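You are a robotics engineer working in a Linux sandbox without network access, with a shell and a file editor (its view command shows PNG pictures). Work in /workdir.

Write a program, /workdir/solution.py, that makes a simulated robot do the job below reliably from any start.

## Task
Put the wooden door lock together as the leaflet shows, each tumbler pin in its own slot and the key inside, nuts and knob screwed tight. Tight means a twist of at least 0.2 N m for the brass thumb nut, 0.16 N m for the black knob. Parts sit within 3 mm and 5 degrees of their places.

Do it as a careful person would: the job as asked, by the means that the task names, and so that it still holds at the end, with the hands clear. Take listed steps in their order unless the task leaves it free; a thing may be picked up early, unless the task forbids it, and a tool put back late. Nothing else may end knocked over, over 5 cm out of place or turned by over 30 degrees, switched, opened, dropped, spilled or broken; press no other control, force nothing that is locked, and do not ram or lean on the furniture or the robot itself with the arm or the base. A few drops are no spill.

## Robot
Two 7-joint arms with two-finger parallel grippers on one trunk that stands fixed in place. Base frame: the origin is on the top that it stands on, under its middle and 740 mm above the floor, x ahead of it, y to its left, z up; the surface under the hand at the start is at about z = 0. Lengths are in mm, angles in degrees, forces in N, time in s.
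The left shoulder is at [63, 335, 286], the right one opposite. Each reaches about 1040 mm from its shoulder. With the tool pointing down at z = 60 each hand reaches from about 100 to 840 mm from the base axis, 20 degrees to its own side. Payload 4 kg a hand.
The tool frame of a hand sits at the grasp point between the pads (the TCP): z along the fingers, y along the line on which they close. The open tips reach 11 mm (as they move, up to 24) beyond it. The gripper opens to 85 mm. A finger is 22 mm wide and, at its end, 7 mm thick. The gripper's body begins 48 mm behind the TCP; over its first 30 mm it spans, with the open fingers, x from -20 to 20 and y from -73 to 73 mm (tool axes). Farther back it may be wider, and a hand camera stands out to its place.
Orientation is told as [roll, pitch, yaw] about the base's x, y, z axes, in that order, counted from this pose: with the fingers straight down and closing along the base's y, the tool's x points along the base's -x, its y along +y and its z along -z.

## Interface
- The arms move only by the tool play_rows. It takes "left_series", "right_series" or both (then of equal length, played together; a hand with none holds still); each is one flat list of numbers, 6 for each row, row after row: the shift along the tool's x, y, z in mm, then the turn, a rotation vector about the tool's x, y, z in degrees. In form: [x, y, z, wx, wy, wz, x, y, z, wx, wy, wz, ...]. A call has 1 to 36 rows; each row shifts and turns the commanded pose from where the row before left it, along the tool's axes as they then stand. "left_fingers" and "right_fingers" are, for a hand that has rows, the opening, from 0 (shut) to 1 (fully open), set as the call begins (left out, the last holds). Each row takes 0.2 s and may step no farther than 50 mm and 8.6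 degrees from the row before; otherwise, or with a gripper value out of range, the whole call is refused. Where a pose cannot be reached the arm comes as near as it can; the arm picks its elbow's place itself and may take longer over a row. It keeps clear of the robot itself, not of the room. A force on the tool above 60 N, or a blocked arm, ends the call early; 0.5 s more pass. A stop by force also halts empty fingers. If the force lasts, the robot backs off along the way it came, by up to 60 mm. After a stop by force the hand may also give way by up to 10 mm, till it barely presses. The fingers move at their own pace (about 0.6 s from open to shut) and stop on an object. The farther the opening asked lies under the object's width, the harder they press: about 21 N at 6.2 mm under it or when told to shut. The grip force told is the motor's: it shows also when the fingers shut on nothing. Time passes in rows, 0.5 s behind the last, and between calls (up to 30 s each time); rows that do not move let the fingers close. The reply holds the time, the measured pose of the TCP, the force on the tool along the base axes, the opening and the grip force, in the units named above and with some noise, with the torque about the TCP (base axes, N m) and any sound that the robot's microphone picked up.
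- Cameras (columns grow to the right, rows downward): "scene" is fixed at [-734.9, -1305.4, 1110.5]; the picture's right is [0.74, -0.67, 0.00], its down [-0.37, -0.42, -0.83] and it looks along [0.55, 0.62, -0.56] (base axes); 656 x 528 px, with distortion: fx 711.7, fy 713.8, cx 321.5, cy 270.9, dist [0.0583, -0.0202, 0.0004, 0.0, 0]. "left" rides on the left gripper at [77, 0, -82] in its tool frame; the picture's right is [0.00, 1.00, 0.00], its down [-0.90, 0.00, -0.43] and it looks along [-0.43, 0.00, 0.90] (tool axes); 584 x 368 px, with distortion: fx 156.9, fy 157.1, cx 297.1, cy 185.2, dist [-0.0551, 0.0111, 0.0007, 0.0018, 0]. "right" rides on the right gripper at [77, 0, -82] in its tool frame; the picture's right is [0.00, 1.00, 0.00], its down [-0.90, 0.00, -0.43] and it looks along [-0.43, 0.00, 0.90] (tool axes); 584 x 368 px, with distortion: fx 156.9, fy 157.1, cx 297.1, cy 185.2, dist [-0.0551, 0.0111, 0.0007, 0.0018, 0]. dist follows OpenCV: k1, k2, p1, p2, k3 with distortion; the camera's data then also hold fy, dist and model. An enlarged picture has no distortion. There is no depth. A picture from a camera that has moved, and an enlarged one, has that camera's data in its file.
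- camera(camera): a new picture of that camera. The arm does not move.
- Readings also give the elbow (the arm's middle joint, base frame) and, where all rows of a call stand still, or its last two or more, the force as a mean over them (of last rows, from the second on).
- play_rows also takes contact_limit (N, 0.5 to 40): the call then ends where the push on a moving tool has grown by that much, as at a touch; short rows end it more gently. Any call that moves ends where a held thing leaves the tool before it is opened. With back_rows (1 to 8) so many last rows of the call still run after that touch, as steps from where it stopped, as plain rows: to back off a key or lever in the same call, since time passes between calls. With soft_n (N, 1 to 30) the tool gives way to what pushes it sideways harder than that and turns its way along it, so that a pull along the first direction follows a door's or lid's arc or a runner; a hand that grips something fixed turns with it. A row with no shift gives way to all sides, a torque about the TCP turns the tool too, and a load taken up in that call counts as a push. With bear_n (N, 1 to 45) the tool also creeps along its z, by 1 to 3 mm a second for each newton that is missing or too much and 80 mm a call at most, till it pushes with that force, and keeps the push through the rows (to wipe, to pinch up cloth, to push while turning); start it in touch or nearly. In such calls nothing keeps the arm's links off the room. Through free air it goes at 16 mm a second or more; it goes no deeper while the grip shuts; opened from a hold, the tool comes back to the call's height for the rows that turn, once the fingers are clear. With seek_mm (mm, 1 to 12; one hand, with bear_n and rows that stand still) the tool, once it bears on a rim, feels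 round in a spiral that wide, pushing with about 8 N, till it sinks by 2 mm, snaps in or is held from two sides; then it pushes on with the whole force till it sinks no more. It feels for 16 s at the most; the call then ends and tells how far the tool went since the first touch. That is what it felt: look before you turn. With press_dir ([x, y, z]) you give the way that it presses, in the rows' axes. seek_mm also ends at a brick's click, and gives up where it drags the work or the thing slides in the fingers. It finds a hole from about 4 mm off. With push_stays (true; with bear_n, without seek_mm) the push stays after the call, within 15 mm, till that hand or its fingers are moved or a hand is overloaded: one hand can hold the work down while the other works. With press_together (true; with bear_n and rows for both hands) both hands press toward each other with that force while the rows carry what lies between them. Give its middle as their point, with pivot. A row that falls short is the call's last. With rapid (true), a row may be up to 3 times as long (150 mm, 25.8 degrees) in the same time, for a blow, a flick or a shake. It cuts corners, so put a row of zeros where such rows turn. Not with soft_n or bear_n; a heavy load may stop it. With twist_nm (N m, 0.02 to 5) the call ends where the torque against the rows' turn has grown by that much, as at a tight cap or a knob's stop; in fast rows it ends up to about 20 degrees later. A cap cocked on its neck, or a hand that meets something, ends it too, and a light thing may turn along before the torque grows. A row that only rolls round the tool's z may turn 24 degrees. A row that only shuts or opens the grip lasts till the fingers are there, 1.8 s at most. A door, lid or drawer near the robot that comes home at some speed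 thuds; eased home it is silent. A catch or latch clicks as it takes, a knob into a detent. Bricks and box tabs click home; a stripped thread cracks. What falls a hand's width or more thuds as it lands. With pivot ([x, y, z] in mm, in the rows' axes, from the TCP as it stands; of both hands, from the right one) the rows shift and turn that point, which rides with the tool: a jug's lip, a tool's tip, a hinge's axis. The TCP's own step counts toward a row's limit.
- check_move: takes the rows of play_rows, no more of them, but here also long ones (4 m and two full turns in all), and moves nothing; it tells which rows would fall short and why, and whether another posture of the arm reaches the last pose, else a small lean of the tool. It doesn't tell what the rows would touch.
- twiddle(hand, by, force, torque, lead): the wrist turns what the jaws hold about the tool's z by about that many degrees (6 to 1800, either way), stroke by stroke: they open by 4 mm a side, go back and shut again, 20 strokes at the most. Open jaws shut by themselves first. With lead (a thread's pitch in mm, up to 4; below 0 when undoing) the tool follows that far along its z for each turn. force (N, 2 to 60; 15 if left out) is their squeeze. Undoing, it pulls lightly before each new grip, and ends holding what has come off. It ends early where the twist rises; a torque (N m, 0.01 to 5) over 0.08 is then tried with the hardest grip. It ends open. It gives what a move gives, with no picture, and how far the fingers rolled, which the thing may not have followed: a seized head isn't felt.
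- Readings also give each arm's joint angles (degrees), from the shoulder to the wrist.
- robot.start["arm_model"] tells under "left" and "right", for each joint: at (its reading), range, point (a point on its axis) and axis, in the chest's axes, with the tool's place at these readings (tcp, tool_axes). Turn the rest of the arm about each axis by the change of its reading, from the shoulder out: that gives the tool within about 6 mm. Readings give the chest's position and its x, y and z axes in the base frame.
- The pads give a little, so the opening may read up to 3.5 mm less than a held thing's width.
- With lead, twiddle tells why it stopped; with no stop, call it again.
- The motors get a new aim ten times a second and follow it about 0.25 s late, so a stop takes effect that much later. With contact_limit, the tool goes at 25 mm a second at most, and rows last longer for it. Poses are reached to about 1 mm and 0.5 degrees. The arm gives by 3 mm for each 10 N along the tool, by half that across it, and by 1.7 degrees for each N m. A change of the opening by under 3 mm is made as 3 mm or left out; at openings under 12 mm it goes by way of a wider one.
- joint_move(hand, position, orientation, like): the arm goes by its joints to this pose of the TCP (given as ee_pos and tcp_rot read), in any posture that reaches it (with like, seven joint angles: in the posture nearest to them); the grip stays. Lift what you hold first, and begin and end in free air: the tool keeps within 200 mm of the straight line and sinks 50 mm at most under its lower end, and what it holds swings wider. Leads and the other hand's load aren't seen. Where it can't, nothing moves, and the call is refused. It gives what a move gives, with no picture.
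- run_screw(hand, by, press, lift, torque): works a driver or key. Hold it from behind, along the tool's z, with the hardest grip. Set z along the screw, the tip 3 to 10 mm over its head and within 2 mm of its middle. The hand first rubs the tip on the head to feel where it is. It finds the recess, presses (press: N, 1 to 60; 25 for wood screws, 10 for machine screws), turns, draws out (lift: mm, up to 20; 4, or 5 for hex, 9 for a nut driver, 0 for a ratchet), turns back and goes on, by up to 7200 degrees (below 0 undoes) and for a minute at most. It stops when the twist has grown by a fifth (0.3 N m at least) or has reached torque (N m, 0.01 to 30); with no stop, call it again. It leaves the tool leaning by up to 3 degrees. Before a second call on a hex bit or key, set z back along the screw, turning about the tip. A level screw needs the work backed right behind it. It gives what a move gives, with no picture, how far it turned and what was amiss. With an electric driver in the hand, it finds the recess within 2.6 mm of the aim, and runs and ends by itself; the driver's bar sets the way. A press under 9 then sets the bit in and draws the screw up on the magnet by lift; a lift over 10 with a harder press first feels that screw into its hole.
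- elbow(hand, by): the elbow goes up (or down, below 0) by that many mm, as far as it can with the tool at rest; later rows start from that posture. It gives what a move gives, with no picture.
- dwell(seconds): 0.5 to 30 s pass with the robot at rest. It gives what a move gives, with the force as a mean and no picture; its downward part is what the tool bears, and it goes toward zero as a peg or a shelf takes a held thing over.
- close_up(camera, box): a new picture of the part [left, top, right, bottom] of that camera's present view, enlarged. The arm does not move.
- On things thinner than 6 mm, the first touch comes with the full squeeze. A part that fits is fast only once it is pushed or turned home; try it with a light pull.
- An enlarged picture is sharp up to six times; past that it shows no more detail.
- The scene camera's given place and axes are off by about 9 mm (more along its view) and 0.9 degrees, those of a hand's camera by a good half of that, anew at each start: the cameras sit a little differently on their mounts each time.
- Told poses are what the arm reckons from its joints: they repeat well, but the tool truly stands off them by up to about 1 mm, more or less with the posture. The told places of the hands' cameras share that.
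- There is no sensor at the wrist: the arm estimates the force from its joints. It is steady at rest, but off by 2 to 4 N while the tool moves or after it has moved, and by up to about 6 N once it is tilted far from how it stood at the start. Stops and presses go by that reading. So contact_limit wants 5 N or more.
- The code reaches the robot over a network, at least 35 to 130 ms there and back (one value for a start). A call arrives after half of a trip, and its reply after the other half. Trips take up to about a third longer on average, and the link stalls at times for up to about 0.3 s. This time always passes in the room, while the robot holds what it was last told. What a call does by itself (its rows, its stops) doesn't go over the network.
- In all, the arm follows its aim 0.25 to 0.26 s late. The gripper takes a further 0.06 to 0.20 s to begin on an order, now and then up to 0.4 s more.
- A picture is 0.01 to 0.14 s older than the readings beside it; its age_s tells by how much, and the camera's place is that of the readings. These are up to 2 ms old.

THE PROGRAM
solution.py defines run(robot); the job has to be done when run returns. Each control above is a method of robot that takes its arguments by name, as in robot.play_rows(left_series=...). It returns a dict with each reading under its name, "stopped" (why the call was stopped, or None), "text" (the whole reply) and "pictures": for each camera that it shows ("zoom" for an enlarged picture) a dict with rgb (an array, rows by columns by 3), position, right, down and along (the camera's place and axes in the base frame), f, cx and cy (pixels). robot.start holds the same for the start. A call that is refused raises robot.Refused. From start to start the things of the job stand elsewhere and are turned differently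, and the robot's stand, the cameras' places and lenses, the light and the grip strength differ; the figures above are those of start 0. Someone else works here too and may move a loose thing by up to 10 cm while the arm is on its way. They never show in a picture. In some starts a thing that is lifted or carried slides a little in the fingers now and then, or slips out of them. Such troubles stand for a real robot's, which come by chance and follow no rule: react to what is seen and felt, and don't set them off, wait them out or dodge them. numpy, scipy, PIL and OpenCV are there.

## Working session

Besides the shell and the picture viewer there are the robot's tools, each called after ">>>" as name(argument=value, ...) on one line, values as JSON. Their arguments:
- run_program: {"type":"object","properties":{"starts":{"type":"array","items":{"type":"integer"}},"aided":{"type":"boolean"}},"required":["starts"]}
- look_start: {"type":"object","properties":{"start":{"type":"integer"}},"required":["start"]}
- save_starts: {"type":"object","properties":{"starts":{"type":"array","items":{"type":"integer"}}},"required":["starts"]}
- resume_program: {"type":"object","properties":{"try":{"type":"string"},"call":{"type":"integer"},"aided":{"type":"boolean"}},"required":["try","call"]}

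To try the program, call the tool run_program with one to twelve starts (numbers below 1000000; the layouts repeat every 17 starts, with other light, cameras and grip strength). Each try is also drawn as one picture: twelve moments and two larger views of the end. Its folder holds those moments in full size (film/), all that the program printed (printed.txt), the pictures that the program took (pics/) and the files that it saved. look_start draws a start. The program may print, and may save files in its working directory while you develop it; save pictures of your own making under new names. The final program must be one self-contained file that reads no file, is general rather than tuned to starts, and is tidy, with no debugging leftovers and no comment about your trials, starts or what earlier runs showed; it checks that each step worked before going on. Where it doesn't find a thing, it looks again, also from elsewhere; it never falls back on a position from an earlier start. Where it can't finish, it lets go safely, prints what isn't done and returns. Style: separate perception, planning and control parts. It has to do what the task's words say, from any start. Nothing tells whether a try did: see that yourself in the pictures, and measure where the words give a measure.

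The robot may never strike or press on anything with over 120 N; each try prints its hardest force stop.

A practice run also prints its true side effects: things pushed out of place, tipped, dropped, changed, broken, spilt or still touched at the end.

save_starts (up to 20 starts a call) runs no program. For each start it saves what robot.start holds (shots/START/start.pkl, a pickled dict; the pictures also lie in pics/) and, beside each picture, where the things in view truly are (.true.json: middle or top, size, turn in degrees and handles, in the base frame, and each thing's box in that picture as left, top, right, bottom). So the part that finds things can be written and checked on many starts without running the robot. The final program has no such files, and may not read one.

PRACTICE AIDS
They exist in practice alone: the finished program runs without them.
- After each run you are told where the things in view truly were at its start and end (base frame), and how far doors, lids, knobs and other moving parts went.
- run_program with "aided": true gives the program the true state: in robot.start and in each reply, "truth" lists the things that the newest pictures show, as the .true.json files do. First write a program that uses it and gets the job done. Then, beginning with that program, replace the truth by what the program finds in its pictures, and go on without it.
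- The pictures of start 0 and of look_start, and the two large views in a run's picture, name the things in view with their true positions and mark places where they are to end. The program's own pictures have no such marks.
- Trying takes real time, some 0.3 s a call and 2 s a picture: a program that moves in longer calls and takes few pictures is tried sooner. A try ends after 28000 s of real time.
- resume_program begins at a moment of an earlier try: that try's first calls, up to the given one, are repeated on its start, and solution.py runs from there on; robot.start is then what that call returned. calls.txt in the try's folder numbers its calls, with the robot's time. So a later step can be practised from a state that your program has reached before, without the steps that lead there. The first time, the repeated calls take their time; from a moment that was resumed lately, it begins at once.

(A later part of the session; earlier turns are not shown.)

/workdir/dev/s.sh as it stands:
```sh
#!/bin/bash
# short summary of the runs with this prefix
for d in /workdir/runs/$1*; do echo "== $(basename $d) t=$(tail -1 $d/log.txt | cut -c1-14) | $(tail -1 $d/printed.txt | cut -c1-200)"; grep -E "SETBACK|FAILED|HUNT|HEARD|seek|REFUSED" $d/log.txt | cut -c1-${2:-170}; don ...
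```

```bash
cd /workdir; dev/s.sh 023 260
```

```text
== 023_start52 t= 3094.5 #1772  | Given up: the nut won't go in its place. Not in place: nut, knob.
  190.0 #80 SETBACK INJECTED drop [475.40 73.40 131.60 | -152.58 -94.93 -4.19] 0.0
  240.4 #118 HUNT red pin [461.21 41.60 28.19 | -0.23 0.71 -27.11] 0.85 [{'centre': [462.0, 41.0, 28.0], 'yaw': -27.0, 'tilt': 0, 'foot_top_z': [16.0, 40.0]}]
  348.2 #181 SETBACK INJECTED drop [565.60 46.70 199.10 | 109.31 110.00 -20.09] 0.0
  371.1 #201 HUNT cream pin [592.48 17.06 39.08 | 42.65 81.95 -42.99] 0.86 [{'centre': [592.0, 17.0, 39.0], 'yaw': -33.0, 'tilt': 90, 'foot_top_z': [32.0, 46.0]}]
  518.0 #287 SETBACK INJECTED drop [536.60 93.30 167.40 | -126.06 113.97 -12.35] 0.0
  524.0 #297 HUNT black pin [494.77 188.52 6.08 | 51.58 -79.03 51.49] 0.9 [{'centre': [496.0, 187.0, 7.0], 'yaw': 59.0, 'tilt': 90, 'foot_top_z': [0.0, 14.0]}]
  682.0 #402 SETBACK INJECTED drop [386.50 96.30 153.50 | 158.88 -72.76 1.03] 0.0
  687.4 #412 HUNT key [433.93 43.36 31.05 | -7.01 -11.44 -21.27] 0.82 [{'centre': [435.0, 44.0, 31.0], 'yaw': -21.0, 'tilt': 12, 'foot_top_z': [0.0, 61.0]}]
  874.8 #545 SETBACK INJECTED drop [506.70 69.70 147.70 | -159.47 -65.95 -19.10] 0.0
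  881.4 #555 HUNT nut [463.89 196.00 6.38 | -0.03 0.00 0.02] 0.88 []
  913.5 #568 SETBACK INJECTED drop [513.70 46.90 121.20 | -167.10 -66.67 0.06] 0.0
  967.0 #616 HUNT nut [520.05 229.68 43.43 | -59.68 94.24 75.31] 0.48 []
 1802.5 #1047 HUNT nut [-112.84 145.83 15.13 | 6.27 77.10 24.09] 0.59 [{'centre': [502.0, 54.0, 69.0], 'yaw': -121.0, 'tilt': 0, 'foot_top_z': [62.0, 76.0]}]
 1818.6 #1057 HUNT nut [-121.88 -165.93 12.72 | 119.14 15.76 -119.31] 0.59 [{'centre': [502.0, 54.0, 69.0], 'yaw': -121.0, 'tilt': 0, 'foot_top_z': [62.0, 76.0]}]
 1869.5 #1077   REFUSED [ 48.1   5.7 -21.1  62.7  16.8  92.4 -40.1] [ 94.56  16.23 -42.8   30.19  32.46  95.01 -40.6 ] it found no way there; nothing moved
 1877.6 #1090 SETBACK the nut isn't where it was [-134.40 -279.00 94.00 | 101.31 -142.50 12.91] 45.2
 1972.1 #1157 HUNT nut [-172.19 -164.16 12.73 | -11.94 89.57 11.90] 0.68 [{'centre': [502.0, 54.0, 69.0], 'yaw': -121.0, 'tilt': 0, 'foot_top_z': [62.0, 76.0]}]
 1986.2 #1168 SETBACK the nut isn't where it was [-156.20 -160.40 93.90 | 168.68 22.25 -45.18] 45.2
 2033.7 #1187   REFUSED [ 146.9   34.9   34.8   57.4  -38.9   56.  -164.6] [129.59  60.95  44.65  37.9  -34.79 104.75 -43.61] it found no way there; nothing moved
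 2033.7 #1187   REFUSED [ 146.9   34.9   34.8   57.4  -38.9   56.  -164.6] [129.59  60.95  44.65  37.9  -34.79 104.75 -43.61] it found no way there; nothing moved
 2033.7 #1187   REFUSED [ 146.9   34.9   34.8   57.4  -38.9   56.  -164.6] [129.59  60.95  44.65  37.9  -34.79 104.75 -43.61] it found no way there; nothing moved
 2033.7 #1187   REFUSED [ 146.9   34.9   34.8   57.4  -38.9   56.  -164.6] [129.59  60.95  44.65  37.9  -34.79 104.75 -43.61] it found no way there; nothing moved
 2033.7 #1187   REFUSED [ 146.9   34.9   34.8   57.4  -38.9   56.  -164.6] [129.59  60.95  44.65  37.9  -34.79 104.75 -43.61] it found no way there; nothing moved
 2033.7 #1187   REFUSED [ 146.9   34.9   34.8   57.4  -38.9   56.  -164.6] [129.59  60.95  44.65  37.9  -34.79 104.75 -43.61] it found no way there; nothing moved
 2033.7 #1187   REFUSED [ 146.9   34.9   34.8   57.4  -38.9   56.  -164.6] [129.59  60.95  44.65  37.9  -34.79 104.75 -43.61] it found no way there; nothing moved
 2033.7 #1187   REFUSED [ 146.9   34.9   34.8   57.4  -38.9   56.  -164.6] [129.59  60.95  44.65  37.9  -34.79 104.75 -43.61] it found no way there; nothing moved
 2033.7 #1187   REFUSED [ 146.9   34.9   34.8   57.4  -38.9   56.  -164.6] [129.59  60.95  44.65  37.9  -34.79 104.75 -43.61] it found no way there; nothing moved
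 2033.7 #1187   REFUSED [ 146.9   34.9   34.8   57.4  -38.9   56.  -164.6] [129.59  60.95  44.65  37.9  -34.79 104.75 -43.61] it found no way there; nothing moved
 2033.7 #1187   REFUSED [ 146.9   34.9   34.8   57.4  -38.9   56.  -164.6] [129.59  60.95  44.65  37.9  -34.79 104.75 -43.61] it found no way there; nothing moved
 2033.7 #1187   REFUSED [ 146.9   34.9   34.8   57.4  -38.9   56.  -164.6] [129.59  60.95  44.65  37.9  -34.79 104.75 -43.61] it found no way there; nothing moved
 2033.7 #1187   REFUSED [ 146.9   34.9   34.8   57.4  -38.9   56.  -164.6] [129.59  60.95  44.65  37.9  -34.79 104.75 -43.61] it found no way there; nothing moved
 2033.7 #1187   REFUSED [ 146.9   34.9   34.8   57.4  -38.9   56.  -164.6] [129.59  60.95  44.65  37.9  -34.79 104.75 -43.61] it found no way there; nothing moved
 2033.7 #1187   REFUSED [ 146.9   34.9   34.8   57.4  -38.9   56.  -164.6] [129.59  60.95  44.65  37.9  -34.79 104.75 -43.61] it found no way there; nothing moved
 2033.7 #1187   REFUSED [ 146.9   34.9   34.8   57.4  -38.9   56.  -164.6] [129.59  60.95  44.65  37.9  -34.79 104.75 -43.61] it found no way there; nothing moved
 2033.7 #1187   REFUSED [ 146.9   34.9   34.8   57.4  -38.9   56.  -164.6] [129.59  60.95  44.65  37.9  -34.79 104.75 -43.61] it found no way there; nothing moved
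 2033.7 #1187   REFUSED [ 146.9   34.9   34.8   57.4  -38.9   56.  -164.6] [129.59  60.95  44.65  37.9  -34.79 104.75 -43.61] it found no way there; nothing moved
 2033.7 #1187   REFUSED [ 146.9   34.9   34.8   57.4  -38.9   56.  -164.6] [129.59  60.95  44.65  37.9  -34.79 104.75 -43.61] it found no way there; nothing moved
 2033.7 #1187   REFUSED [ 146.9   34.9   34.8   57.4  -38.9   56.  -164.6] [129.59  60.95  44.65  37.9  -34.79 104.75 -43.61] it found no way there; nothing moved
 2033.7 #1187   REFUSED [ 146.9   34.9   34.8   57.4  -38.9   56.  -164.6] [129.59  60.95  44.65  37.9  -34.79 104.75 -43.61] it found no way there; nothing moved
 2033.7 #1187   REFUSED [ 146.9   34.9   34.8   57.4  -38.9   56.  -164.6] [129.59  60.95  44.65  37.9  -34.79 104.75 -43.61] it found no way there; nothing moved
 2033.7 #1187   REFUSED [ 146.9   34.9   34.8   57.4  -38.9   56.  -164.6] [129.59  60.95  44.65  37.9  -34.79 104.75 -43.61] it found no way there; nothing moved
 2033.7 #1187   REFUSED [ 146.9   34.9   34.8   57.4  -38.9   56.  -164.6] [129.59  60.95  44.65  37.9  -34.79 104.75 -43.61] it found no way there; nothing moved
 2033.7 #1187   REFUSED [ 146.9   34.9   34.8   57.4  -38.9   56.  -164.6] [129.59  60.95  44.65  37.9  -34.79 104.75 -43.61] it found no way there; nothing moved
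 2033.7 #1187   REFUSED [ 146.9   34.9   34.8   57.4  -38.9   56.  -164.6] [129.59  60.95  44.65  37.9  -34.79 104.75 -43.61] it found no way there; nothing moved
 2047.9 #1202 HUNT nut [-181.27 -169.50 12.74 | -11.75 89.57 11.72] 0.62 [{'centre': [502.0, 54.0, 69.0], 'yaw': -121.0, 'tilt': 0, 'foot_top_z': [62.0, 76.0]}]
 2047.9 #1202 SETBACK the left arm finds no clear way [-190.00 -129.00 146.20 | -143.16 82.17 1.56] 85.0
 2161.7 #1239 HUNT nut [-237.63 -197.12 12.73 | -11.53 89.35 11.57] 0.62 [{'centre': [502.0, 54.0, 69.0], 'yaw': -121.0, 'tilt': 0, 'foot_top_z': [62.0, 76.0]}]
 2221.3 #1278 SETBACK the nut has been moved [-221.10 -224.20 29.00 | 170.96 14.47 -45.82] 45.2
 2302.1 #1318 HUNT nut [-295.89 -100.31 12.72 | -11.58 89.41 11.59] 0.61 [{'centre': [502.0, 54.0, 69.0], 'yaw': -121.0, 'tilt': 0, 'foot_top_z': [62.0, 76.0]}]
 2433.7 #1378 SETBACK the nut isn't where it was [-231.00 41.20 93.60 | -25.42 147.92 6.86] 45.2
 2521.1 #1440 HUNT nut [-267.19 92.67 12.75 | 119.10 15.96 -119.15] 0.58 [{'centre': [502.0, 54.0, 69.0], 'yaw': -121.0, 'tilt': 0, 'foot_top_z': [62.0, 76.0]}]
 2592.3 #1480 SETBACK the nut isn't where it was [-350.80 64.30 93.20 | -18.51 144.49 5.75] 45.2
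 2656.2 #1535 HUNT nut [-362.17 84.91 12.76 | -7.11 89.80 7.11] 0.47 [{'centre': [502.0, 54.0, 69.0], 'yaw': -121.0, 'tilt': 0, 'foot_top_z': [62.0, 76.0]}]
 2724.8 #1555 SETBACK the left arm finds no clear way [338.20 329.00 395.40 | -115.73 -137.68 0.02] 85.0
 2758.1 #1558   REFUSED [ 50.7   2.4 -12.4 113.3 -12.1  88.2 -71.6] [ 98.06   9.59 -27.15 132.56 -25.19  85.52 -42.18] it found no way there; nothing moved
 2825.8 #1615 HUNT nut [-364.44 -73.04 12.38 | -25.47 78.58 -5.40] 0.65 [{'centre': [502.0, 54.0, 69.0], 'yaw': -121.0, 'tilt': 0, 'foot_top_z': [62.0, 76.0]}]
 2825.8 #1615 SETBACK the left arm finds no clear way [321.80 -423.60 395.80 | 134.65 -119.33 -0.33] 45.2
 2928.6 #1677 HUNT nut [-232.01 125.03 12.85 | 119.31 15.66 -119.29] 0.58 [{'centre': [502.0, 54.0, 69.0], 'yaw': -121.0, 'tilt': 0, 'foot_top_z': [62.0, 76.0]}]
 2976.5 #1705 SETBACK the nut isn't where it was [-247.90 120.20 93.90 | -32.87 146.91 8.42] 45.2
 3067.9 #1770 HUNT nut [-218.58 77.35 13.76 | 100.51 0.21 -113.24] 0.53 [{'centre': [502.0, 54.0, 69.0], 'yaw': -121.0, 'tilt': 0, 'foot_top_z': [62.0, 76.0]}]
 3067.9 #1770 FAILED the nut won't go in its place
 3094.5 #1772   REFUSED [149.5  11.9 -19.4   3.9   7.   91.5 -13.5] [ 71.66 -28.63  -8.91  42.86   9.95 101.36 -55.82] it found no way there; nothing moved
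== 023_start54 t= 2160.7 #1203  | Given up: the black pin won't go in its place. Not in place: black pin, yellow pin, key, front board, nut, nut, nut, nut, knob.
  153.3 #50   HEARD heard: thud
  154.5 #51 SETBACK INJECTED drop [437.20 166.40 154.30 | -169.22 49.08 0.87] 0.0
  160.0 #61 HUNT bar [437.85 156.73 17.98 | 0.19 0.02 -37.80] 0.87 [{'centre': [439.0, 157.0, 18.0], 'yaw': -38.0, 'tilt': 0, 'foot_top_z': [0.0, 35.0]}]
  276.8 #127   HEARD heard: thud
  278.0 #128 SETBACK INJECTED drop [466.10 15.30 237.40 | 122.87 -102.13 -3.20] 0.0
  284.0 #138 HUNT cream pin [518.11 -14.94 12.64 | -0.08 0.23 -16.18] 0.99 [{'centre': [520.0, -15.0, 12.0], 'yaw': -16.0, 'tilt': 0, 'foot_top_z': [0.0, 24.0]}]
  352.6 #185 SETBACK INJECTED drop [412.80 -112.60 141.30 | 22.11 -161.70 17.62] 0.0
  420.6 #233 HUNT black pin [380.00 -180.49 56.80 | -9.79 -1.73 -2.24] 0.34 [{'centre': [375.0, -183.0, 47.0], 'yaw': -90.0, 'tilt': 90, 'foot_top_z': [27.0, 66.0]}]
  489.5 #260 HUNT black pin [270.25 28.94 24.71 | 68.30 -79.76 70.16] 0.62 [{'centre': [375.0, -183.0, 47.0], 'yaw': -90.0, 'tilt': 90, 'foot_top_z': [27.0, 66.0]}]
  512.8 #273 SETBACK the black pin isn't where it was [265.20 18.80 112.40 | -109.28 110.88 18.05] 85.0
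  568.3 #310 HUNT black pin [265.64 34.31 31.42 | 54.37 -70.36 82.69] 0.68 [{'centre': [375.0, -183.0, 47.0], 'yaw': -90.0, 'tilt': 90, 'foot_top_z': [27.0, 66.0]}]
  633.3 #339 SETBACK the black pin isn't where it was [279.10 22.60 116.30 | 108.81 120.61 -32.41] 85.0
  726.9 #397 HUNT black pin [251.04 4.02 20.34 | -2.09 97.88 -1.95] 0.64 [{'centre': [375.0, -183.0, 47.0], 'yaw': -90.0, 'tilt': 90, 'foot_top_z': [27.0, 66.0]}]
  772.7 #421 SETBACK the black pin isn't where it was [317.60 28.30 117.40 | 109.92 127.27 -63.70] 80.3
  869.3 #478 HUNT black pin [249.00 3.29 6.38 | 3.71 101.43 2.86] 0.62 [{'centre': [375.0, -183.0, 47.0], 'yaw': -90.0, 'tilt': 90, 'foot_top_z': [27.0, 66.0]}]
  892.6 #490 SETBACK the black pin isn't where it was [261.50 27.70 95.60 | 122.44 -123.49 -16.85] 44.4
  945.0 #529 HUNT black pin [251.69 7.90 30.05 | -13.21 96.43 -12.78] 0.76 [{'centre': [375.0, -183.0, 47.0], 'yaw': -90.0, 'tilt': 90, 'foot_top_z': [27.0, 66.0]}]
  979.1 #539 SETBACK the black pin isn't where it was [256.90 21.50 121.60 | 155.39 -5.55 -52.65] 85.0
 1023.3 #574 HUNT black pin [248.91 2.36 15.15 | 5.07 96.72 4.01] 0.74 [{'centre': [375.0, -183.0, 47.0], 'yaw': -90.0, 'tilt': 90, 'foot_top_z': [27.0, 66.0]}]
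 1070.1 #593 SETBACK the black pin isn't where it was [237.80 -1.90 89.00 | -173.98 1.12 10.31] 85.0
 1082.0 #598 HUNT black pin [250.59 3.05 19.63 | 5.70 98.28 4.81] 0.78 [{'centre': [375.0, -183.0, 47.0], 'yaw': -90.0, 'tilt': 90, 'foot_top_z': [27.0, 66.0]}]
 1149.2 #643 SETBACK the black pin isn't where it was [296.60 34.00 115.00 | -99.93 131.33 40.41] 85.0
 1246.5 #699 HUNT black pin [245.03 5.68 6.98 | 0.05 89.74 -0.07] 0.5 [{'centre': [375.0, -183.0, 47.0], 'yaw': -90.0, 'tilt': 90, 'foot_top_z': [27.0, 66.0]}]
 1334.0 #741 SETBACK the black pin isn't where it was [251.20 21.70 123.80 | 151.95 -8.77 -58.97] 85.0
 1434.8 #800 HUNT black pin [246.48 6.48 29.44 | -14.36 91.69 -13.76] 0.57 [{'centre': [375.0, -183.0, 47.0], 'yaw': -90.0, 'tilt': 90, 'foot_top_z': [27.0, 66.0]}]
 1495.6 #823 HUNT black pin [251.51 4.47 6.98 | 0.12 90.00 -0.10] 0.41 [{'centre': [375.0, -183.0, 47.0], 'yaw': -90.0, 'tilt': 90, 'foot_top_z': [27.0, 66.0]}]
 1503.4 #832 HUNT black pin [241.85 3.10 11.95 | 0.00 -0.19 -0.57] 0.37 [{'centre': [375.0, -183.0, 47.0], 'yaw': -90.0, 'tilt': 90, 'foot_top_z': [27.0, 66.0]}]
 1512.0 #841 HUNT black pin [233.04 -230.81 11.99 | 0.01 -0.00 15.27] 0.21 [{'centre': [375.0, -183.0, 47.0], 'yaw': -90.0, 'tilt': 90, 'foot_top_z': [27.0, 66.0]}]
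 1526.3 #851 HUNT black pin [526.09 480.66 7.00 | 0.10 89.86 -0.10] 0.51 [{'centre': [375.0, -183.0, 47.0], 'yaw': -90.0, 'tilt': 90, 'foot_top_z': [27.0, 66.0]}]
 1542.3 #863 SETBACK the black pin isn't where it was [531.70 480.60 83.80 | -173.83 0.19 46.25] 85.0
 1651.1 #921 HUNT black pin [507.79 479.81 13.62 | -0.19 -174.53 -5.59] 0.42 [{'centre': [375.0, -183.0, 47.0], 'yaw': -90.0, 'tilt': 90, 'foot_top_z': [27.0, 66.0]}]
 1717.8 #947 HUNT black pin [224.50 478.81 14.65 | -1.13 169.95 11.49] 0.54 [{'centre': [375.0, -183.0, 47.0], 'yaw': -90.0, 'tilt': 90, 'foot_top_z': [27.0, 66.0]}]
 1729.5 #956 HUNT black pin [249.81 4.05 7.00 | 0.14 90.00 -0.12] 0.43 [{'centre': [375.0, -183.0, 47.0], 'yaw': -90.0, 'tilt': 90, 'foot_top_z': [27.0, 66.0]}]
 1738.0 #964 HUNT black pin [235.92 -231.49 11.98 | -0.00 0.01 13.99] 0.25 [{'centre': [375.0, -183.0, 47.0], 'yaw': -90.0, 'tilt': 90, 'foot_top_z': [27.0, 66.0]}]
 1747.4 #972 HUNT black pin [213.67 87.82 30.79 | -33.66 59.77 77.77] 0.38 [{'centre': [375.0, -183.0, 47.0], 'yaw': -90.0, 'tilt': 90, 'foot_top_z': [27.0, 66.0]}]
 1854.3 #1037 HUNT black pin [287.78 11.85 30.35 | 125.34 -117.88 -43.42] 0.6 [{'centre': [375.0, -183.0, 47.0], 'yaw': -90.0, 'tilt': 90, 'foot_top_z': [27.0, 66.0]}]
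 1920.1 #1062 HUNT black pin [240.39 2.04 11.91 | -0.00 -0.11 -0.77] 0.36 [{'centre': [375.0, -183.0, 47.0], 'yaw': -90.0, 'tilt': 90, 'foot_top_z': [27.0, 66.0]}]
 1930.2 #1071 HUNT black pin [500.69 -252.25 15.85 | 8.64 -90.84 -8.50] 0.44 [{'centre': [375.0, -183.0, 47.0], 'yaw': -90.0, 'tilt': 90, 'foot_top_z': [27.0, 66.0]}]
 1937.8 #1080 HUNT black pin [506.56 -97.13 9.51 | 165.14 -0.25 0.80] 0.44 [{'centre': [375.0, -183.0, 47.0], 'yaw': -90.0, 'tilt': 90, 'foot_top_z': [27.0, 66.0]}]
 1946.5 #1089 HUNT black pin [249.13 4.09 16.18 | 7.59 93.84 6.22] 0.52 [{'centre': [375.0, -183.0, 47.0], 'yaw': -90.0, 'tilt': 90, 'foot_top_z': [27.0, 66.0]}]
 2061.2 #1152 HUNT black pin [517.59 481.00 15.25 | -177.15 -0.42 -20.45] 0.58 [{'centre': [375.0, -183.0, 47.0], 'yaw': -90.0, 'tilt': 90, 'foot_top_z': [27.0, 66.0]}]
 2136.1 #1179 HUNT black pin [242.69 5.76 8.71 | 0.16 -178.61 -3.62] 0.51 [{'centre': [375.0, -183.0, 47.0], 'yaw': -90.0, 'tilt': 90, 'foot_top_z': [27.0, 66.0]}]
 2144.7 #1188 HUNT black pin [508.99 -90.37 9.55 | 165.15 0.13 0.25] 0.4 [{'centre': [375.0, -183.0, 47.0], 'yaw': -90.0, 'tilt': 90, 'foot_top_z': [27.0, 66.0]}]
 2152.8 #1194 HUNT black pin [240.62 -121.80 26.54 | 171.87 -1.77 3.81] 0.17 [{'centre': [375.0, -183.0, 47.0], 'yaw': -90.0, 'tilt': 90, 'foot_top_z': [27.0, 66.0]}]
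 2160.7 #1203 HUNT black pin [237.75 12.21 23.10 | 2.43 -11.59 0.34] 0.47 [{'centre': [375.0, -183.0, 47.0], 'yaw': -90.0, 'tilt': 90, 'foot_top_z': [27.0, 66.0]}]
 2160.7 #1203 SETBACK outer the black pin is nowhere to be seen
 2160.7 #1203 FAILED the black pin won't go in its place
== 023_start58 t= 1284.5 #820 F | Given up: the key won't go in its place. Not in place: key, front board, nut, nut, nut, nut, knob.
  139.1 #43 SETBACK the bar has been moved [359.80 154.70 34.80 | -179.80 0.47 0.16] 50.4
  146.3 #54 HUNT bar [429.18 160.21 17.14 | -0.01 0.05 0.02] 0.89 [{'centre': [429.0, 160.0, 18.0], 'yaw': 0.0, 'tilt': 0, 'foot_top_z': [0.0, 35.0]}]
  174.9 #73   HEARD heard: thud
  176.2 #74 SETBACK INJECTED drop [383.70 -105.50 226.20 | -153.78 91.68 -0.53] 0.0
  181.9 #84 HUNT bar [490.72 -75.81 17.76 | 0.09 -0.01 -66.99] 0.88 [{'centre': [491.0, -76.0, 18.0], 'yaw': -67.0, 'tilt': 0, 'foot_top_z': [0.0, 35.0]}]
  354.9 #196   HEARD heard: thud
  356.1 #197 SETBACK INJECTED drop [501.00 75.40 159.50 | 100.30 -148.38 3.00] 0.0
  372.0 #216 HUNT cream pin [499.95 56.62 6.80 | -1.40 89.71 1.29] 0.99 [{'centre': [500.0, 56.0, 7.0], 'yaw': 11.0, 'tilt': 90, 'foot_top_z': [0.0, 14.0]}]
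  503.7 #297 SETBACK the left arm was stopped: stopped (left hand): the held thing left the tool; the commanded pose is now the measured one [385.10 191.90 110.90 | -174.08 44.70 0.38] 0.0
  509.8 #308 HUNT black pin [412.70 184.99 11.63 | 0.15 -0.22 64.07] 0.8 [{'centre': [413.0, 184.0, 12.0], 'yaw': 64.0, 'tilt': 0, 'foot_top_z': [0.0, 24.0]}]
  583.2 #351   HEARD heard: thud
  584.6 #352 SETBACK INJECTED drop [334.60 -226.40 195.00 | 5.74 152.12 -2.54] 0.0
  612.1 #373 HUNT yellow pin [303.65 -260.91 48.54 | 112.43 140.11 -0.51] 0.86 [{'centre': [304.0, -261.0, 48.0], 'yaw': 103.0, 'tilt': 180, 'foot_top_z': [36.0, 60.0]}]
  704.7 #412   REFUSED [125.9 -17.8 -32.7 117.9 -24.9 107.9  85.2] [ 149.6    42.5    16.03   92.8    21.46   55.63 -120.42] it found no way there; nothing moved
  704.7 #412   REFUSED [125.9 -17.8 -32.7 117.9 -24.9 107.9  85.2] [ 160.77   24.32   11.79   86.74    2.88   84.33 -111.85] it found no way there; nothing moved
  823.4 #480 SETBACK INJECTED drop [263.40 8.00 170.10 | 165.42 -63.05 -5.18] 0.0
  829.0 #490 HUNT key [362.80 -31.88 5.76 | -176.92 32.70 -0.08] 0.81 [{'centre': [363.0, -31.0, 6.0], 'yaw': -21.0, 'tilt': 180, 'foot_top_z': [0.0, 12.0]}]
 1128.1 #709 SETBACK something is in the way of the key [165.80 -86.60 36.10 | -127.12 127.34 -0.11] 0.0
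 1170.8 #740 HUNT key [156.16 -108.43 5.63 | -126.97 127.50 -0.02] 0.78 [{'centre': [156.0, -108.0, 6.0], 'yaw': -90.0, 'tilt': 180, 'foot_top_z': [0.0, 12.0]}]
 1284.5 #820 FAILED the key won't go in its place
```

```bash
cd /workdir; grep -v kept runs/023_start58/log.txt | awk '$1>820' | cut -c1-220
```

```text
  823.4 #480 SETBACK INJECTED drop [263.40 8.00 170.10 | 165.42 -63.05 -5.18] 0.0
  829.0 #490 lead key [362.90 -31.83 11.32 | -176.97 32.69 -0.04] 0.82 -> [362.81 -31.84 11.36 | -176.92 32.70 -0.08] 0.81 0.81
  829.0 #490 HUNT key [362.80 -31.88 5.76 | -176.92 32.70 -0.08] 0.81 [{'centre': [363.0, -31.0, 6.0], 'yaw': -21.0, 'tilt': 180, 'foot_top_z': [0.0, 12.0]}]
  841.1 #492 lockfit [0.11 -0.58 0.37 | -0.03 0.06 0.00] 0.96
  841.1 #493 CHECK bar [0.70 0.65 0.49 | -0.02 -0.02 0.06] 0.75
  841.1 #494 CHECK yellow pin [0.57 -0.36 -0.03 | 0.00 0.02 -0.34] 0.94
  841.1 #495 CHECK red pin [-0.32 -0.36 -0.18 | -0.00 -0.01 0.00] 0.92
  841.1 #496 CHECK cream pin [-0.14 0.45 -0.13 | 0.01 -0.01 0.28] 0.97
  841.1 #497 CHECK black pin [-0.52 0.04 -0.48 | 0.00 -0.01 0.11] 0.98
  841.1 #497 PLAN key left relay tilt 0.0 (0, 0, np.float64(27.7), None) 20.22 37.7
  859.0 #501 resting key [-0.57 -0.94 -0.51 | -0.00 0.14 -0.03] 0.84
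  862.7 #504 resting key [-0.02 -0.02 -0.47 | 0.01 0.01 -0.01] 0.81
  864.1 #505 gripped 18.1 24.3
  865.8 #507 held key [-0.19 -0.08 -0.00 | 0.03 0.05 -0.00] 0.97 18.1
  869.8 #510 held key [0.32 -0.21 2.32 | 0.08 -4.88 -0.05] 0.81 18.1
  874.9 #512   play left stopped in row 5 (left hand): the force on the tool changed by as much as was asked; the commanded pose now lies on the row's line, as far along as the tool got [-2.4, -1.7, 0.3] [0.37, -0.38, 0.
  879.9 #517 resting key [0.27 0.55 -0.63 | 0.01 0.14 0.04] 0.8
  879.9 #517 PLAN key left relay tilt 0.0 (0, 0, np.float64(27.7), None) 17.19 37.7
  885.0 #520 resting key [-0.02 -0.09 -0.61 | 0.01 -0.02 -0.01] 0.83
  888.6 #523 resting key [0.05 -0.10 -0.52 | 0.04 0.02 0.07] 0.8
  890.0 #524 gripped 18.1 24.9
  891.7 #526 held key [-0.25 -0.31 2.57 | 0.09 -2.11 0.02] 0.92 18.1
  892.9 #528 held key [-0.01 0.08 0.03 | 0.03 -0.05 -0.03] 0.95 18.1
  898.3 #530   play left stopped in row 6 (left hand): the force on the tool changed by as much as was asked; the commanded pose now lies on the row's line, as far along as the tool got [-2.3, -0.3, 2.2] [0.29, -0.29, 0.
  903.3 #535 resting key [-0.31 0.32 -0.30 | 0.01 -0.02 0.12] 0.84
  903.3 #535 PLAN key left relay tilt 0.0 (0, 0, np.float64(27.7), None) 17.13 37.7
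  908.3 #538 resting key [0.09 0.06 -0.50 | 0.00 0.09 0.00] 0.8
  912.0 #541 resting key [-0.01 -0.26 -0.58 | 0.04 0.01 0.00] 0.84
  913.4 #542 gripped 18.1 25.3
  915.1 #544 held key [0.01 -0.34 0.53 | 0.09 0.47 0.03] 0.96 18.1
  916.1 #546 held key [-0.01 0.07 -0.02 | 0.02 -0.05 -0.02] 0.95 18.1
  921.7 #548   play left stopped in row 6 (left hand): the force on the tool changed by as much as was asked; the commanded pose now lies on the row's line, as far along as the tool got [-3.0, -1.9, 0.4] [0.48, -0.43, -0
  926.7 #553 resting key [-0.02 0.23 -0.62 | 0.01 0.12 0.14] 0.81
  926.7 #553 PLAN key left relay tilt 0.0 (0, 0, np.float64(27.7), None) 17.13 37.7
  931.5 #556 resting key [0.01 -0.04 -0.65 | 0.01 0.13 0.01] 0.83
  935.2 #559 resting key [-0.09 -0.04 -0.55 | 0.03 0.03 -0.04] 0.8
  936.6 #560 gripped 18.1 25.1
  938.3 #562 held key [0.02 -0.30 -0.06 | 0.04 0.09 -0.02] 0.93 18.1
  939.4 #564 held key [-0.02 0.05 0.02 | 0.03 -0.02 -0.01] 0.99 18.1
  944.7 #566   play left stopped in row 6 (left hand): the force on the tool changed by as much as was asked; the commanded pose now lies on the row's line, as far along as the tool got [-2.3, 0.3, -0.6] [0.14, -0.27, -0
  949.7 #571 resting key [0.57 0.36 -0.50 | 0.02 0.05 0.14] 0.8
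  949.7 #571 PLAN key left relay tilt 0.0 (0, 0, np.float64(27.7), None) 17.13 37.7
  954.5 #574 resting key [-0.00 -0.10 -0.56 | 0.03 0.02 0.01] 0.79
  958.1 #577 resting key [-0.09 -0.02 -0.48 | 0.05 0.02 -0.03] 0.82
  959.6 #578 gripped 18.1 24.6
  961.2 #580 held key [-0.05 -0.36 -0.03 | 0.04 0.07 -0.02] 0.96 18.1
  962.2 #582 held key [-0.03 0.08 -0.09 | 0.01 0.05 0.01] 0.99 18.1
  967.7 #584   play left stopped in row 6 (left hand): the force on the tool changed by as much as was asked; the commanded pose now lies on the row's line, as far along as the tool got [-1.8, 0.9, 1.1] [-0.08, -0.24, 0.
  972.7 #589 resting key [0.04 0.29 -0.64 | 0.01 0.10 0.14] 0.83
  972.7 #589 PLAN key left relay tilt 0.0 (0, 0, np.float64(27.7), None) 17.13 37.7
  977.5 #592 resting key [0.08 0.06 -0.45 | 0.03 0.04 -0.04] 0.81
  981.2 #595 resting key [-0.38 -0.28 -0.37 | 0.04 0.03 0.07] 0.85
  982.6 #596 gripped 18.1 24.9
  984.2 #598 held key [-0.33 -0.29 -0.20 | -0.04 0.15 -0.03] 0.97 18.1
  985.3 #600 held key [-0.02 0.00 -0.03 | 0.04 0.03 -0.00] 0.98 18.1
  995.7 #607 resting key [-0.57 0.33 -0.64 | 0.01 0.06 0.16] 0.81
  995.7 #607 PLAN key left relay tilt 0.0 (0, 0, np.float64(27.7), None) 17.11 37.7
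 1000.4 #610 resting key [-0.03 -0.14 -0.48 | -0.01 0.08 -0.00] 0.83
 1004.0 #613 resting key [0.01 0.31 -0.42 | 0.06 -0.02 -0.04] 0.8
 1005.5 #614 gripped 18.1 25.0
 1007.1 #616 held key [0.21 -0.27 0.05 | 0.06 0.02 -0.02] 0.95 18.1
 1008.1 #618 held key [-0.05 -0.06 0.02 | 0.06 -0.03 0.03] 0.92 18.1
 1018.4 #625 resting key [0.09 -0.36 -0.71 | 0.02 0.12 -0.40] 0.8
 1018.4 #625 PLAN key left relay tilt 0.0 (0, 0, np.float64(27.7), None) 17.1 37.7
 1023.3 #628 resting key [-0.18 -0.21 -0.65 | -0.00 0.12 0.03] 0.82
 1026.9 #631 resting key [0.07 0.03 -0.47 | 0.05 -0.02 0.03] 0.85
 1028.3 #632 gripped 18.1 25.3
 1030.0 #634 held key [0.11 -0.26 -0.15 | 0.00 0.15 0.21] 0.98 18.1
 1031.0 #636 held key [-0.03 -0.04 -0.06 | 0.04 -0.01 0.02] 0.96 18.1
 1041.7 #643 resting key [0.36 -0.21 -0.54 | 0.03 0.12 -0.00] 0.84
 1041.7 #643 PLAN key left relay tilt 0.0 (0, 0, np.float64(27.7), None) 17.1 37.7
 1046.5 #646 resting key [-0.06 0.03 -0.64 | 0.01 0.02 -0.01] 0.78
 1050.1 #649 resting key [-0.00 -0.06 -0.69 | 0.03 0.01 0.03] 0.84
 1051.5 #650 gripped 18.1 24.9
 1053.2 #652 held key [0.27 -0.33 0.01 | 0.04 0.02 0.07] 0.91 18.1
 1054.2 #654 held key [-0.03 -0.02 -0.08 | 0.02 0.08 0.05] 0.92 18.1
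 1060.1 #656   play left stopped in row 6 (left hand): the force on the tool changed by as much as was asked; the commanded pose now lies on the row's line, as far along as the tool got [-2.4, -0.4, 2.8] [0.35, -0.34, 0.
 1065.1 #661 resting key [0.23 0.07 -0.34 | -0.01 0.06 -0.08] 0.83
 1065.1 #661 PLAN key left relay tilt 0.0 (0, 0, np.float64(27.7), None) 17.13 37.7
 1070.0 #664 resting key [-0.04 0.00 -0.69 | 0.00 0.15 0.02] 0.79
 1073.7 #667 resting key [0.01 -0.15 -0.44 | 0.04 -0.07 0.00] 0.79
 1075.1 #668 gripped 18.1 24.7
 1076.8 #670 held key [0.30 -0.27 -0.01 | 0.05 0.03 0.02] 0.96 18.1
 1077.8 #672 held key [-0.01 -0.03 -0.05 | 0.01 0.02 0.03] 0.93 18.1
 1083.4 #674   play left stopped in row 6 (left hand): the force on the tool changed by as much as was asked; the commanded pose now lies on the row's line, as far along as the tool got [-2.3, -0.8, 0.9] [0.11, -0.39, 0.
 1088.4 #679 resting key [0.10 0.02 -0.31 | 0.00 0.05 -0.06] 0.83
 1088.4 #679 PLAN key left relay tilt 0.0 (0, 0, np.float64(27.7), None) 17.13 37.7
 1093.3 #682 resting key [0.03 0.13 -0.29 | 0.02 0.04 -0.03] 0.81
 1096.9 #685 resting key [-0.27 -0.15 -0.55 | 0.05 -0.02 0.02] 0.82
 1098.4 #686 gripped 18.1 24.5
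 1100.0 #688 held key [0.03 -0.32 -0.11 | 0.02 0.15 0.02] 0.98 18.1
 1101.1 #690 held key [-0.03 0.01 -0.09 | 0.01 0.01 0.02] 0.99 18.1
 1111.5 #697 resting key [-0.02 0.13 -0.77 | 0.01 0.01 -0.09] 0.83
 1111.5 #697 PLAN key left relay tilt 0.0 (0, 0, np.float64(27.7), None) 17.1 37.7
 1116.4 #700 resting key [0.08 0.04 -0.76 | 0.00 0.04 -0.02] 0.82
 1120.1 #703 resting key [-0.16 -0.39 -0.41 | 0.05 -0.01 0.05] 0.82
 1121.7 #704 gripped 18.1 24.4
 1123.4 #706 held key [-0.06 -0.27 -0.11 | -0.01 0.13 0.02] 0.96 18.1
 1124.4 #708 held key [-0.05 -0.03 -0.09 | 0.01 0.06 0.02] 0.98 18.1
 1128.1 #709   play left stopped in row 14 (left hand): the force on the tool changed by as much as was asked; the commanded pose now lies on the row's line, as far along as the tool got [-0.6, -1.0, 3.7] [0.08, 0.06, 0.
 1128.1 #709 SETBACK something is in the way of the key [165.80 -86.60 36.10 | -127.12 127.34 -0.11] 0.0
 1136.4 #720 lead key [157.22 -106.55 11.89 | 126.89 -127.53 0.14] 0.74 -> [156.67 -106.52 11.91 | 126.87 -127.22 0.15] 0.76 0.76
 1136.4 #721 lead key [156.77 -76.53 11.43 | 127.04 -127.36 -0.12] 0.43 -> [156.87 -76.51 11.72 | 126.95 -127.30 -0.24] 0.35 0.35
 1136.4 #722 lead key [156.60 -136.75 11.47 | 127.02 -127.37 -0.14] 0.43 -> [156.74 -136.68 11.76 | 127.04 -127.27 -0.29] 0.37 0.37
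 1136.4 #723 lead key [156.77 -204.23 0.47 | 0.09 -0.03 89.73] 0.36 -> [156.62 -204.20 0.80 | 0.19 -0.01 89.88] 0.64 0.64
 1148.9 #729 lead key [156.30 -107.22 11.15 | -127.10 127.41 -0.14] 0.7 -> [156.38 -106.99 11.26 | -127.03 127.41 -0.24] 0.7 0.68
 1148.9 #730 lead key [156.31 -136.91 11.15 | -127.07 127.44 -0.05] 0.43 -> [156.20 -136.84 11.16 | -127.07 127.39 -0.09] 0.36 0.36
 1148.9 #731 lead key [174.08 -107.36 -0.01 | 0.06 -0.04 -90.14] 0.4 -> [174.10 -107.15 0.11 | 0.17 -0.04 -90.14] 0.36 0.36
 1148.9 #732 lead key [156.08 -174.62 0.19 | -0.03 -0.03 89.78] 0.37 -> [156.08 -174.48 0.43 | -0.04 -0.05 89.69] 0.34 0.24
 1170.8 #740 lead key [156.10 -108.32 10.95 | -126.88 127.57 0.06] 0.72 -> [156.21 -108.43 11.23 | -126.97 127.50 -0.02] 0.78 0.78
 1170.8 #740 HUNT key [156.16 -108.43 5.63 | -126.97 127.50 -0.02] 0.78 [{'centre': [156.0, -108.0, 6.0], 'yaw': -90.0, 'tilt': 180, 'foot_top_z': [0.0, 12.0]}]
 1182.1 #742 lockfit [0.65 -0.60 0.27 | -0.09 -0.01 0.05] 0.97
 1182.1 #743 CHECK bar [0.44 0.62 0.52 | 0.01 0.01 0.10] 0.75
 1182.1 #744 CHECK yellow pin [0.54 0.34 -0.29 | -0.01 0.02 -0.02] 1.0
 1182.1 #745 CHECK red pin [-0.15 0.05 -0.13 | -0.01 0.01 -0.07] 0.9
 1182.1 #746 CHECK cream pin [0.15 0.68 0.39 | -0.01 -0.02 0.23] 1.0
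 1182.1 #747 CHECK black pin [0.38 -0.01 0.03 | -0.00 -0.00 0.05] 1.0
 1182.1 #747 PLAN key left relay tilt 0.0 (0, 0, np.float64(27.7), None) 18.27 37.7
 1196.6 #751 resting key [-1.32 -0.51 -0.38 | 0.04 -0.03 -0.03] 0.84
 1200.3 #754 resting key [-0.23 0.08 -0.56 | 0.03 0.02 -0.03] 0.8
 1201.8 #755 gripped 18.1 25.3
 1203.4 #757 held key [-0.09 -0.27 0.07 | 0.07 -0.09 0.05] 0.92 18.1
 1204.4 #759 held key [-0.01 0.02 0.00 | 0.05 -0.04 -0.00] 0.93 18.1
 1209.9 #761   play left stopped in row 6 (left hand): the force on the tool changed by as much as was asked; the commanded pose now lies on the row's line, as far along as the tool got [-3.1, -0.8, -0.5] [0.32, -0.51, 0
 1214.9 #766 resting key [0.17 0.14 -0.75 | 0.00 0.08 0.16] 0.86
 1214.9 #766 PLAN key left relay tilt 0.0 (0, 0, np.float64(27.7), None) 17.12 37.7
 1219.8 #769 resting key [0.16 0.05 -0.44 | 0.01 0.05 -0.02] 0.83
 1223.4 #772 resting key [-0.04 0.09 -0.66 | 0.04 -0.03 0.01] 0.82
 1224.9 #773 gripped 18.1 24.8
 1226.6 #775 held key [-0.09 -0.24 0.02 | 0.05 -0.05 0.08] 0.98 18.1
 1227.6 #777 held key [0.00 -0.00 -0.02 | 0.03 -0.03 0.00] 0.96 18.1
 1233.2 #779   play left stopped in row 6 (left hand): the force on the tool changed by as much as was asked; the commanded pose now lies on the row's line, as far along as the tool got [-2.8, -0.1, 0.8] [0.02, -0.37, 0.
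 1238.2 #784 resting key [0.45 0.22 -0.43 | 0.00 0.12 -0.25] 0.85
 1238.2 #784 PLAN key left relay tilt 0.0 (0, 0, np.float64(27.7), None) 17.11 37.7
 1243.2 #787 resting key [-0.15 -0.00 -0.41 | 0.02 0.05 -0.05] 0.83
 1246.9 #790 resting key [0.17 -0.10 -0.61 | 0.02 -0.01 -0.02] 0.84
 1248.1 #791 gripped 18.1 24.9
 1249.8 #793 held key [0.35 -0.27 0.01 | 0.05 0.01 0.07] 0.95 18.1
 1250.8 #795 held key [0.01 -0.04 -0.01 | 0.02 -0.01 0.04] 0.98 18.1
 1261.4 #802 resting key [-0.08 -0.09 -0.66 | -0.01 0.13 -0.37] 0.78
 1261.4 #802 PLAN key left relay tilt 0.0 (0, 0, np.float64(27.7), None) 17.11 37.7
 1266.5 #805 resting key [0.47 -0.09 -0.49 | 0.02 0.09 0.04] 0.85
 1270.2 #808 resting key [-0.15 0.11 -0.41 | 0.05 -0.05 0.03] 0.82
 1271.4 #809 gripped 18.1 24.8
 1273.0 #811 held key [0.07 -0.27 -0.12 | 0.02 0.15 0.05] 0.98 18.1
 1274.0 #813 held key [-0.02 -0.02 -0.05 | 0.01 -0.03 0.02] 0.98 18.1
 1284.5 #820 resting key [0.01 -0.02 -0.60 | 0.01 0.05 -0.32] 0.81
 1284.5 #820 FAILED the key won't go in its place
```

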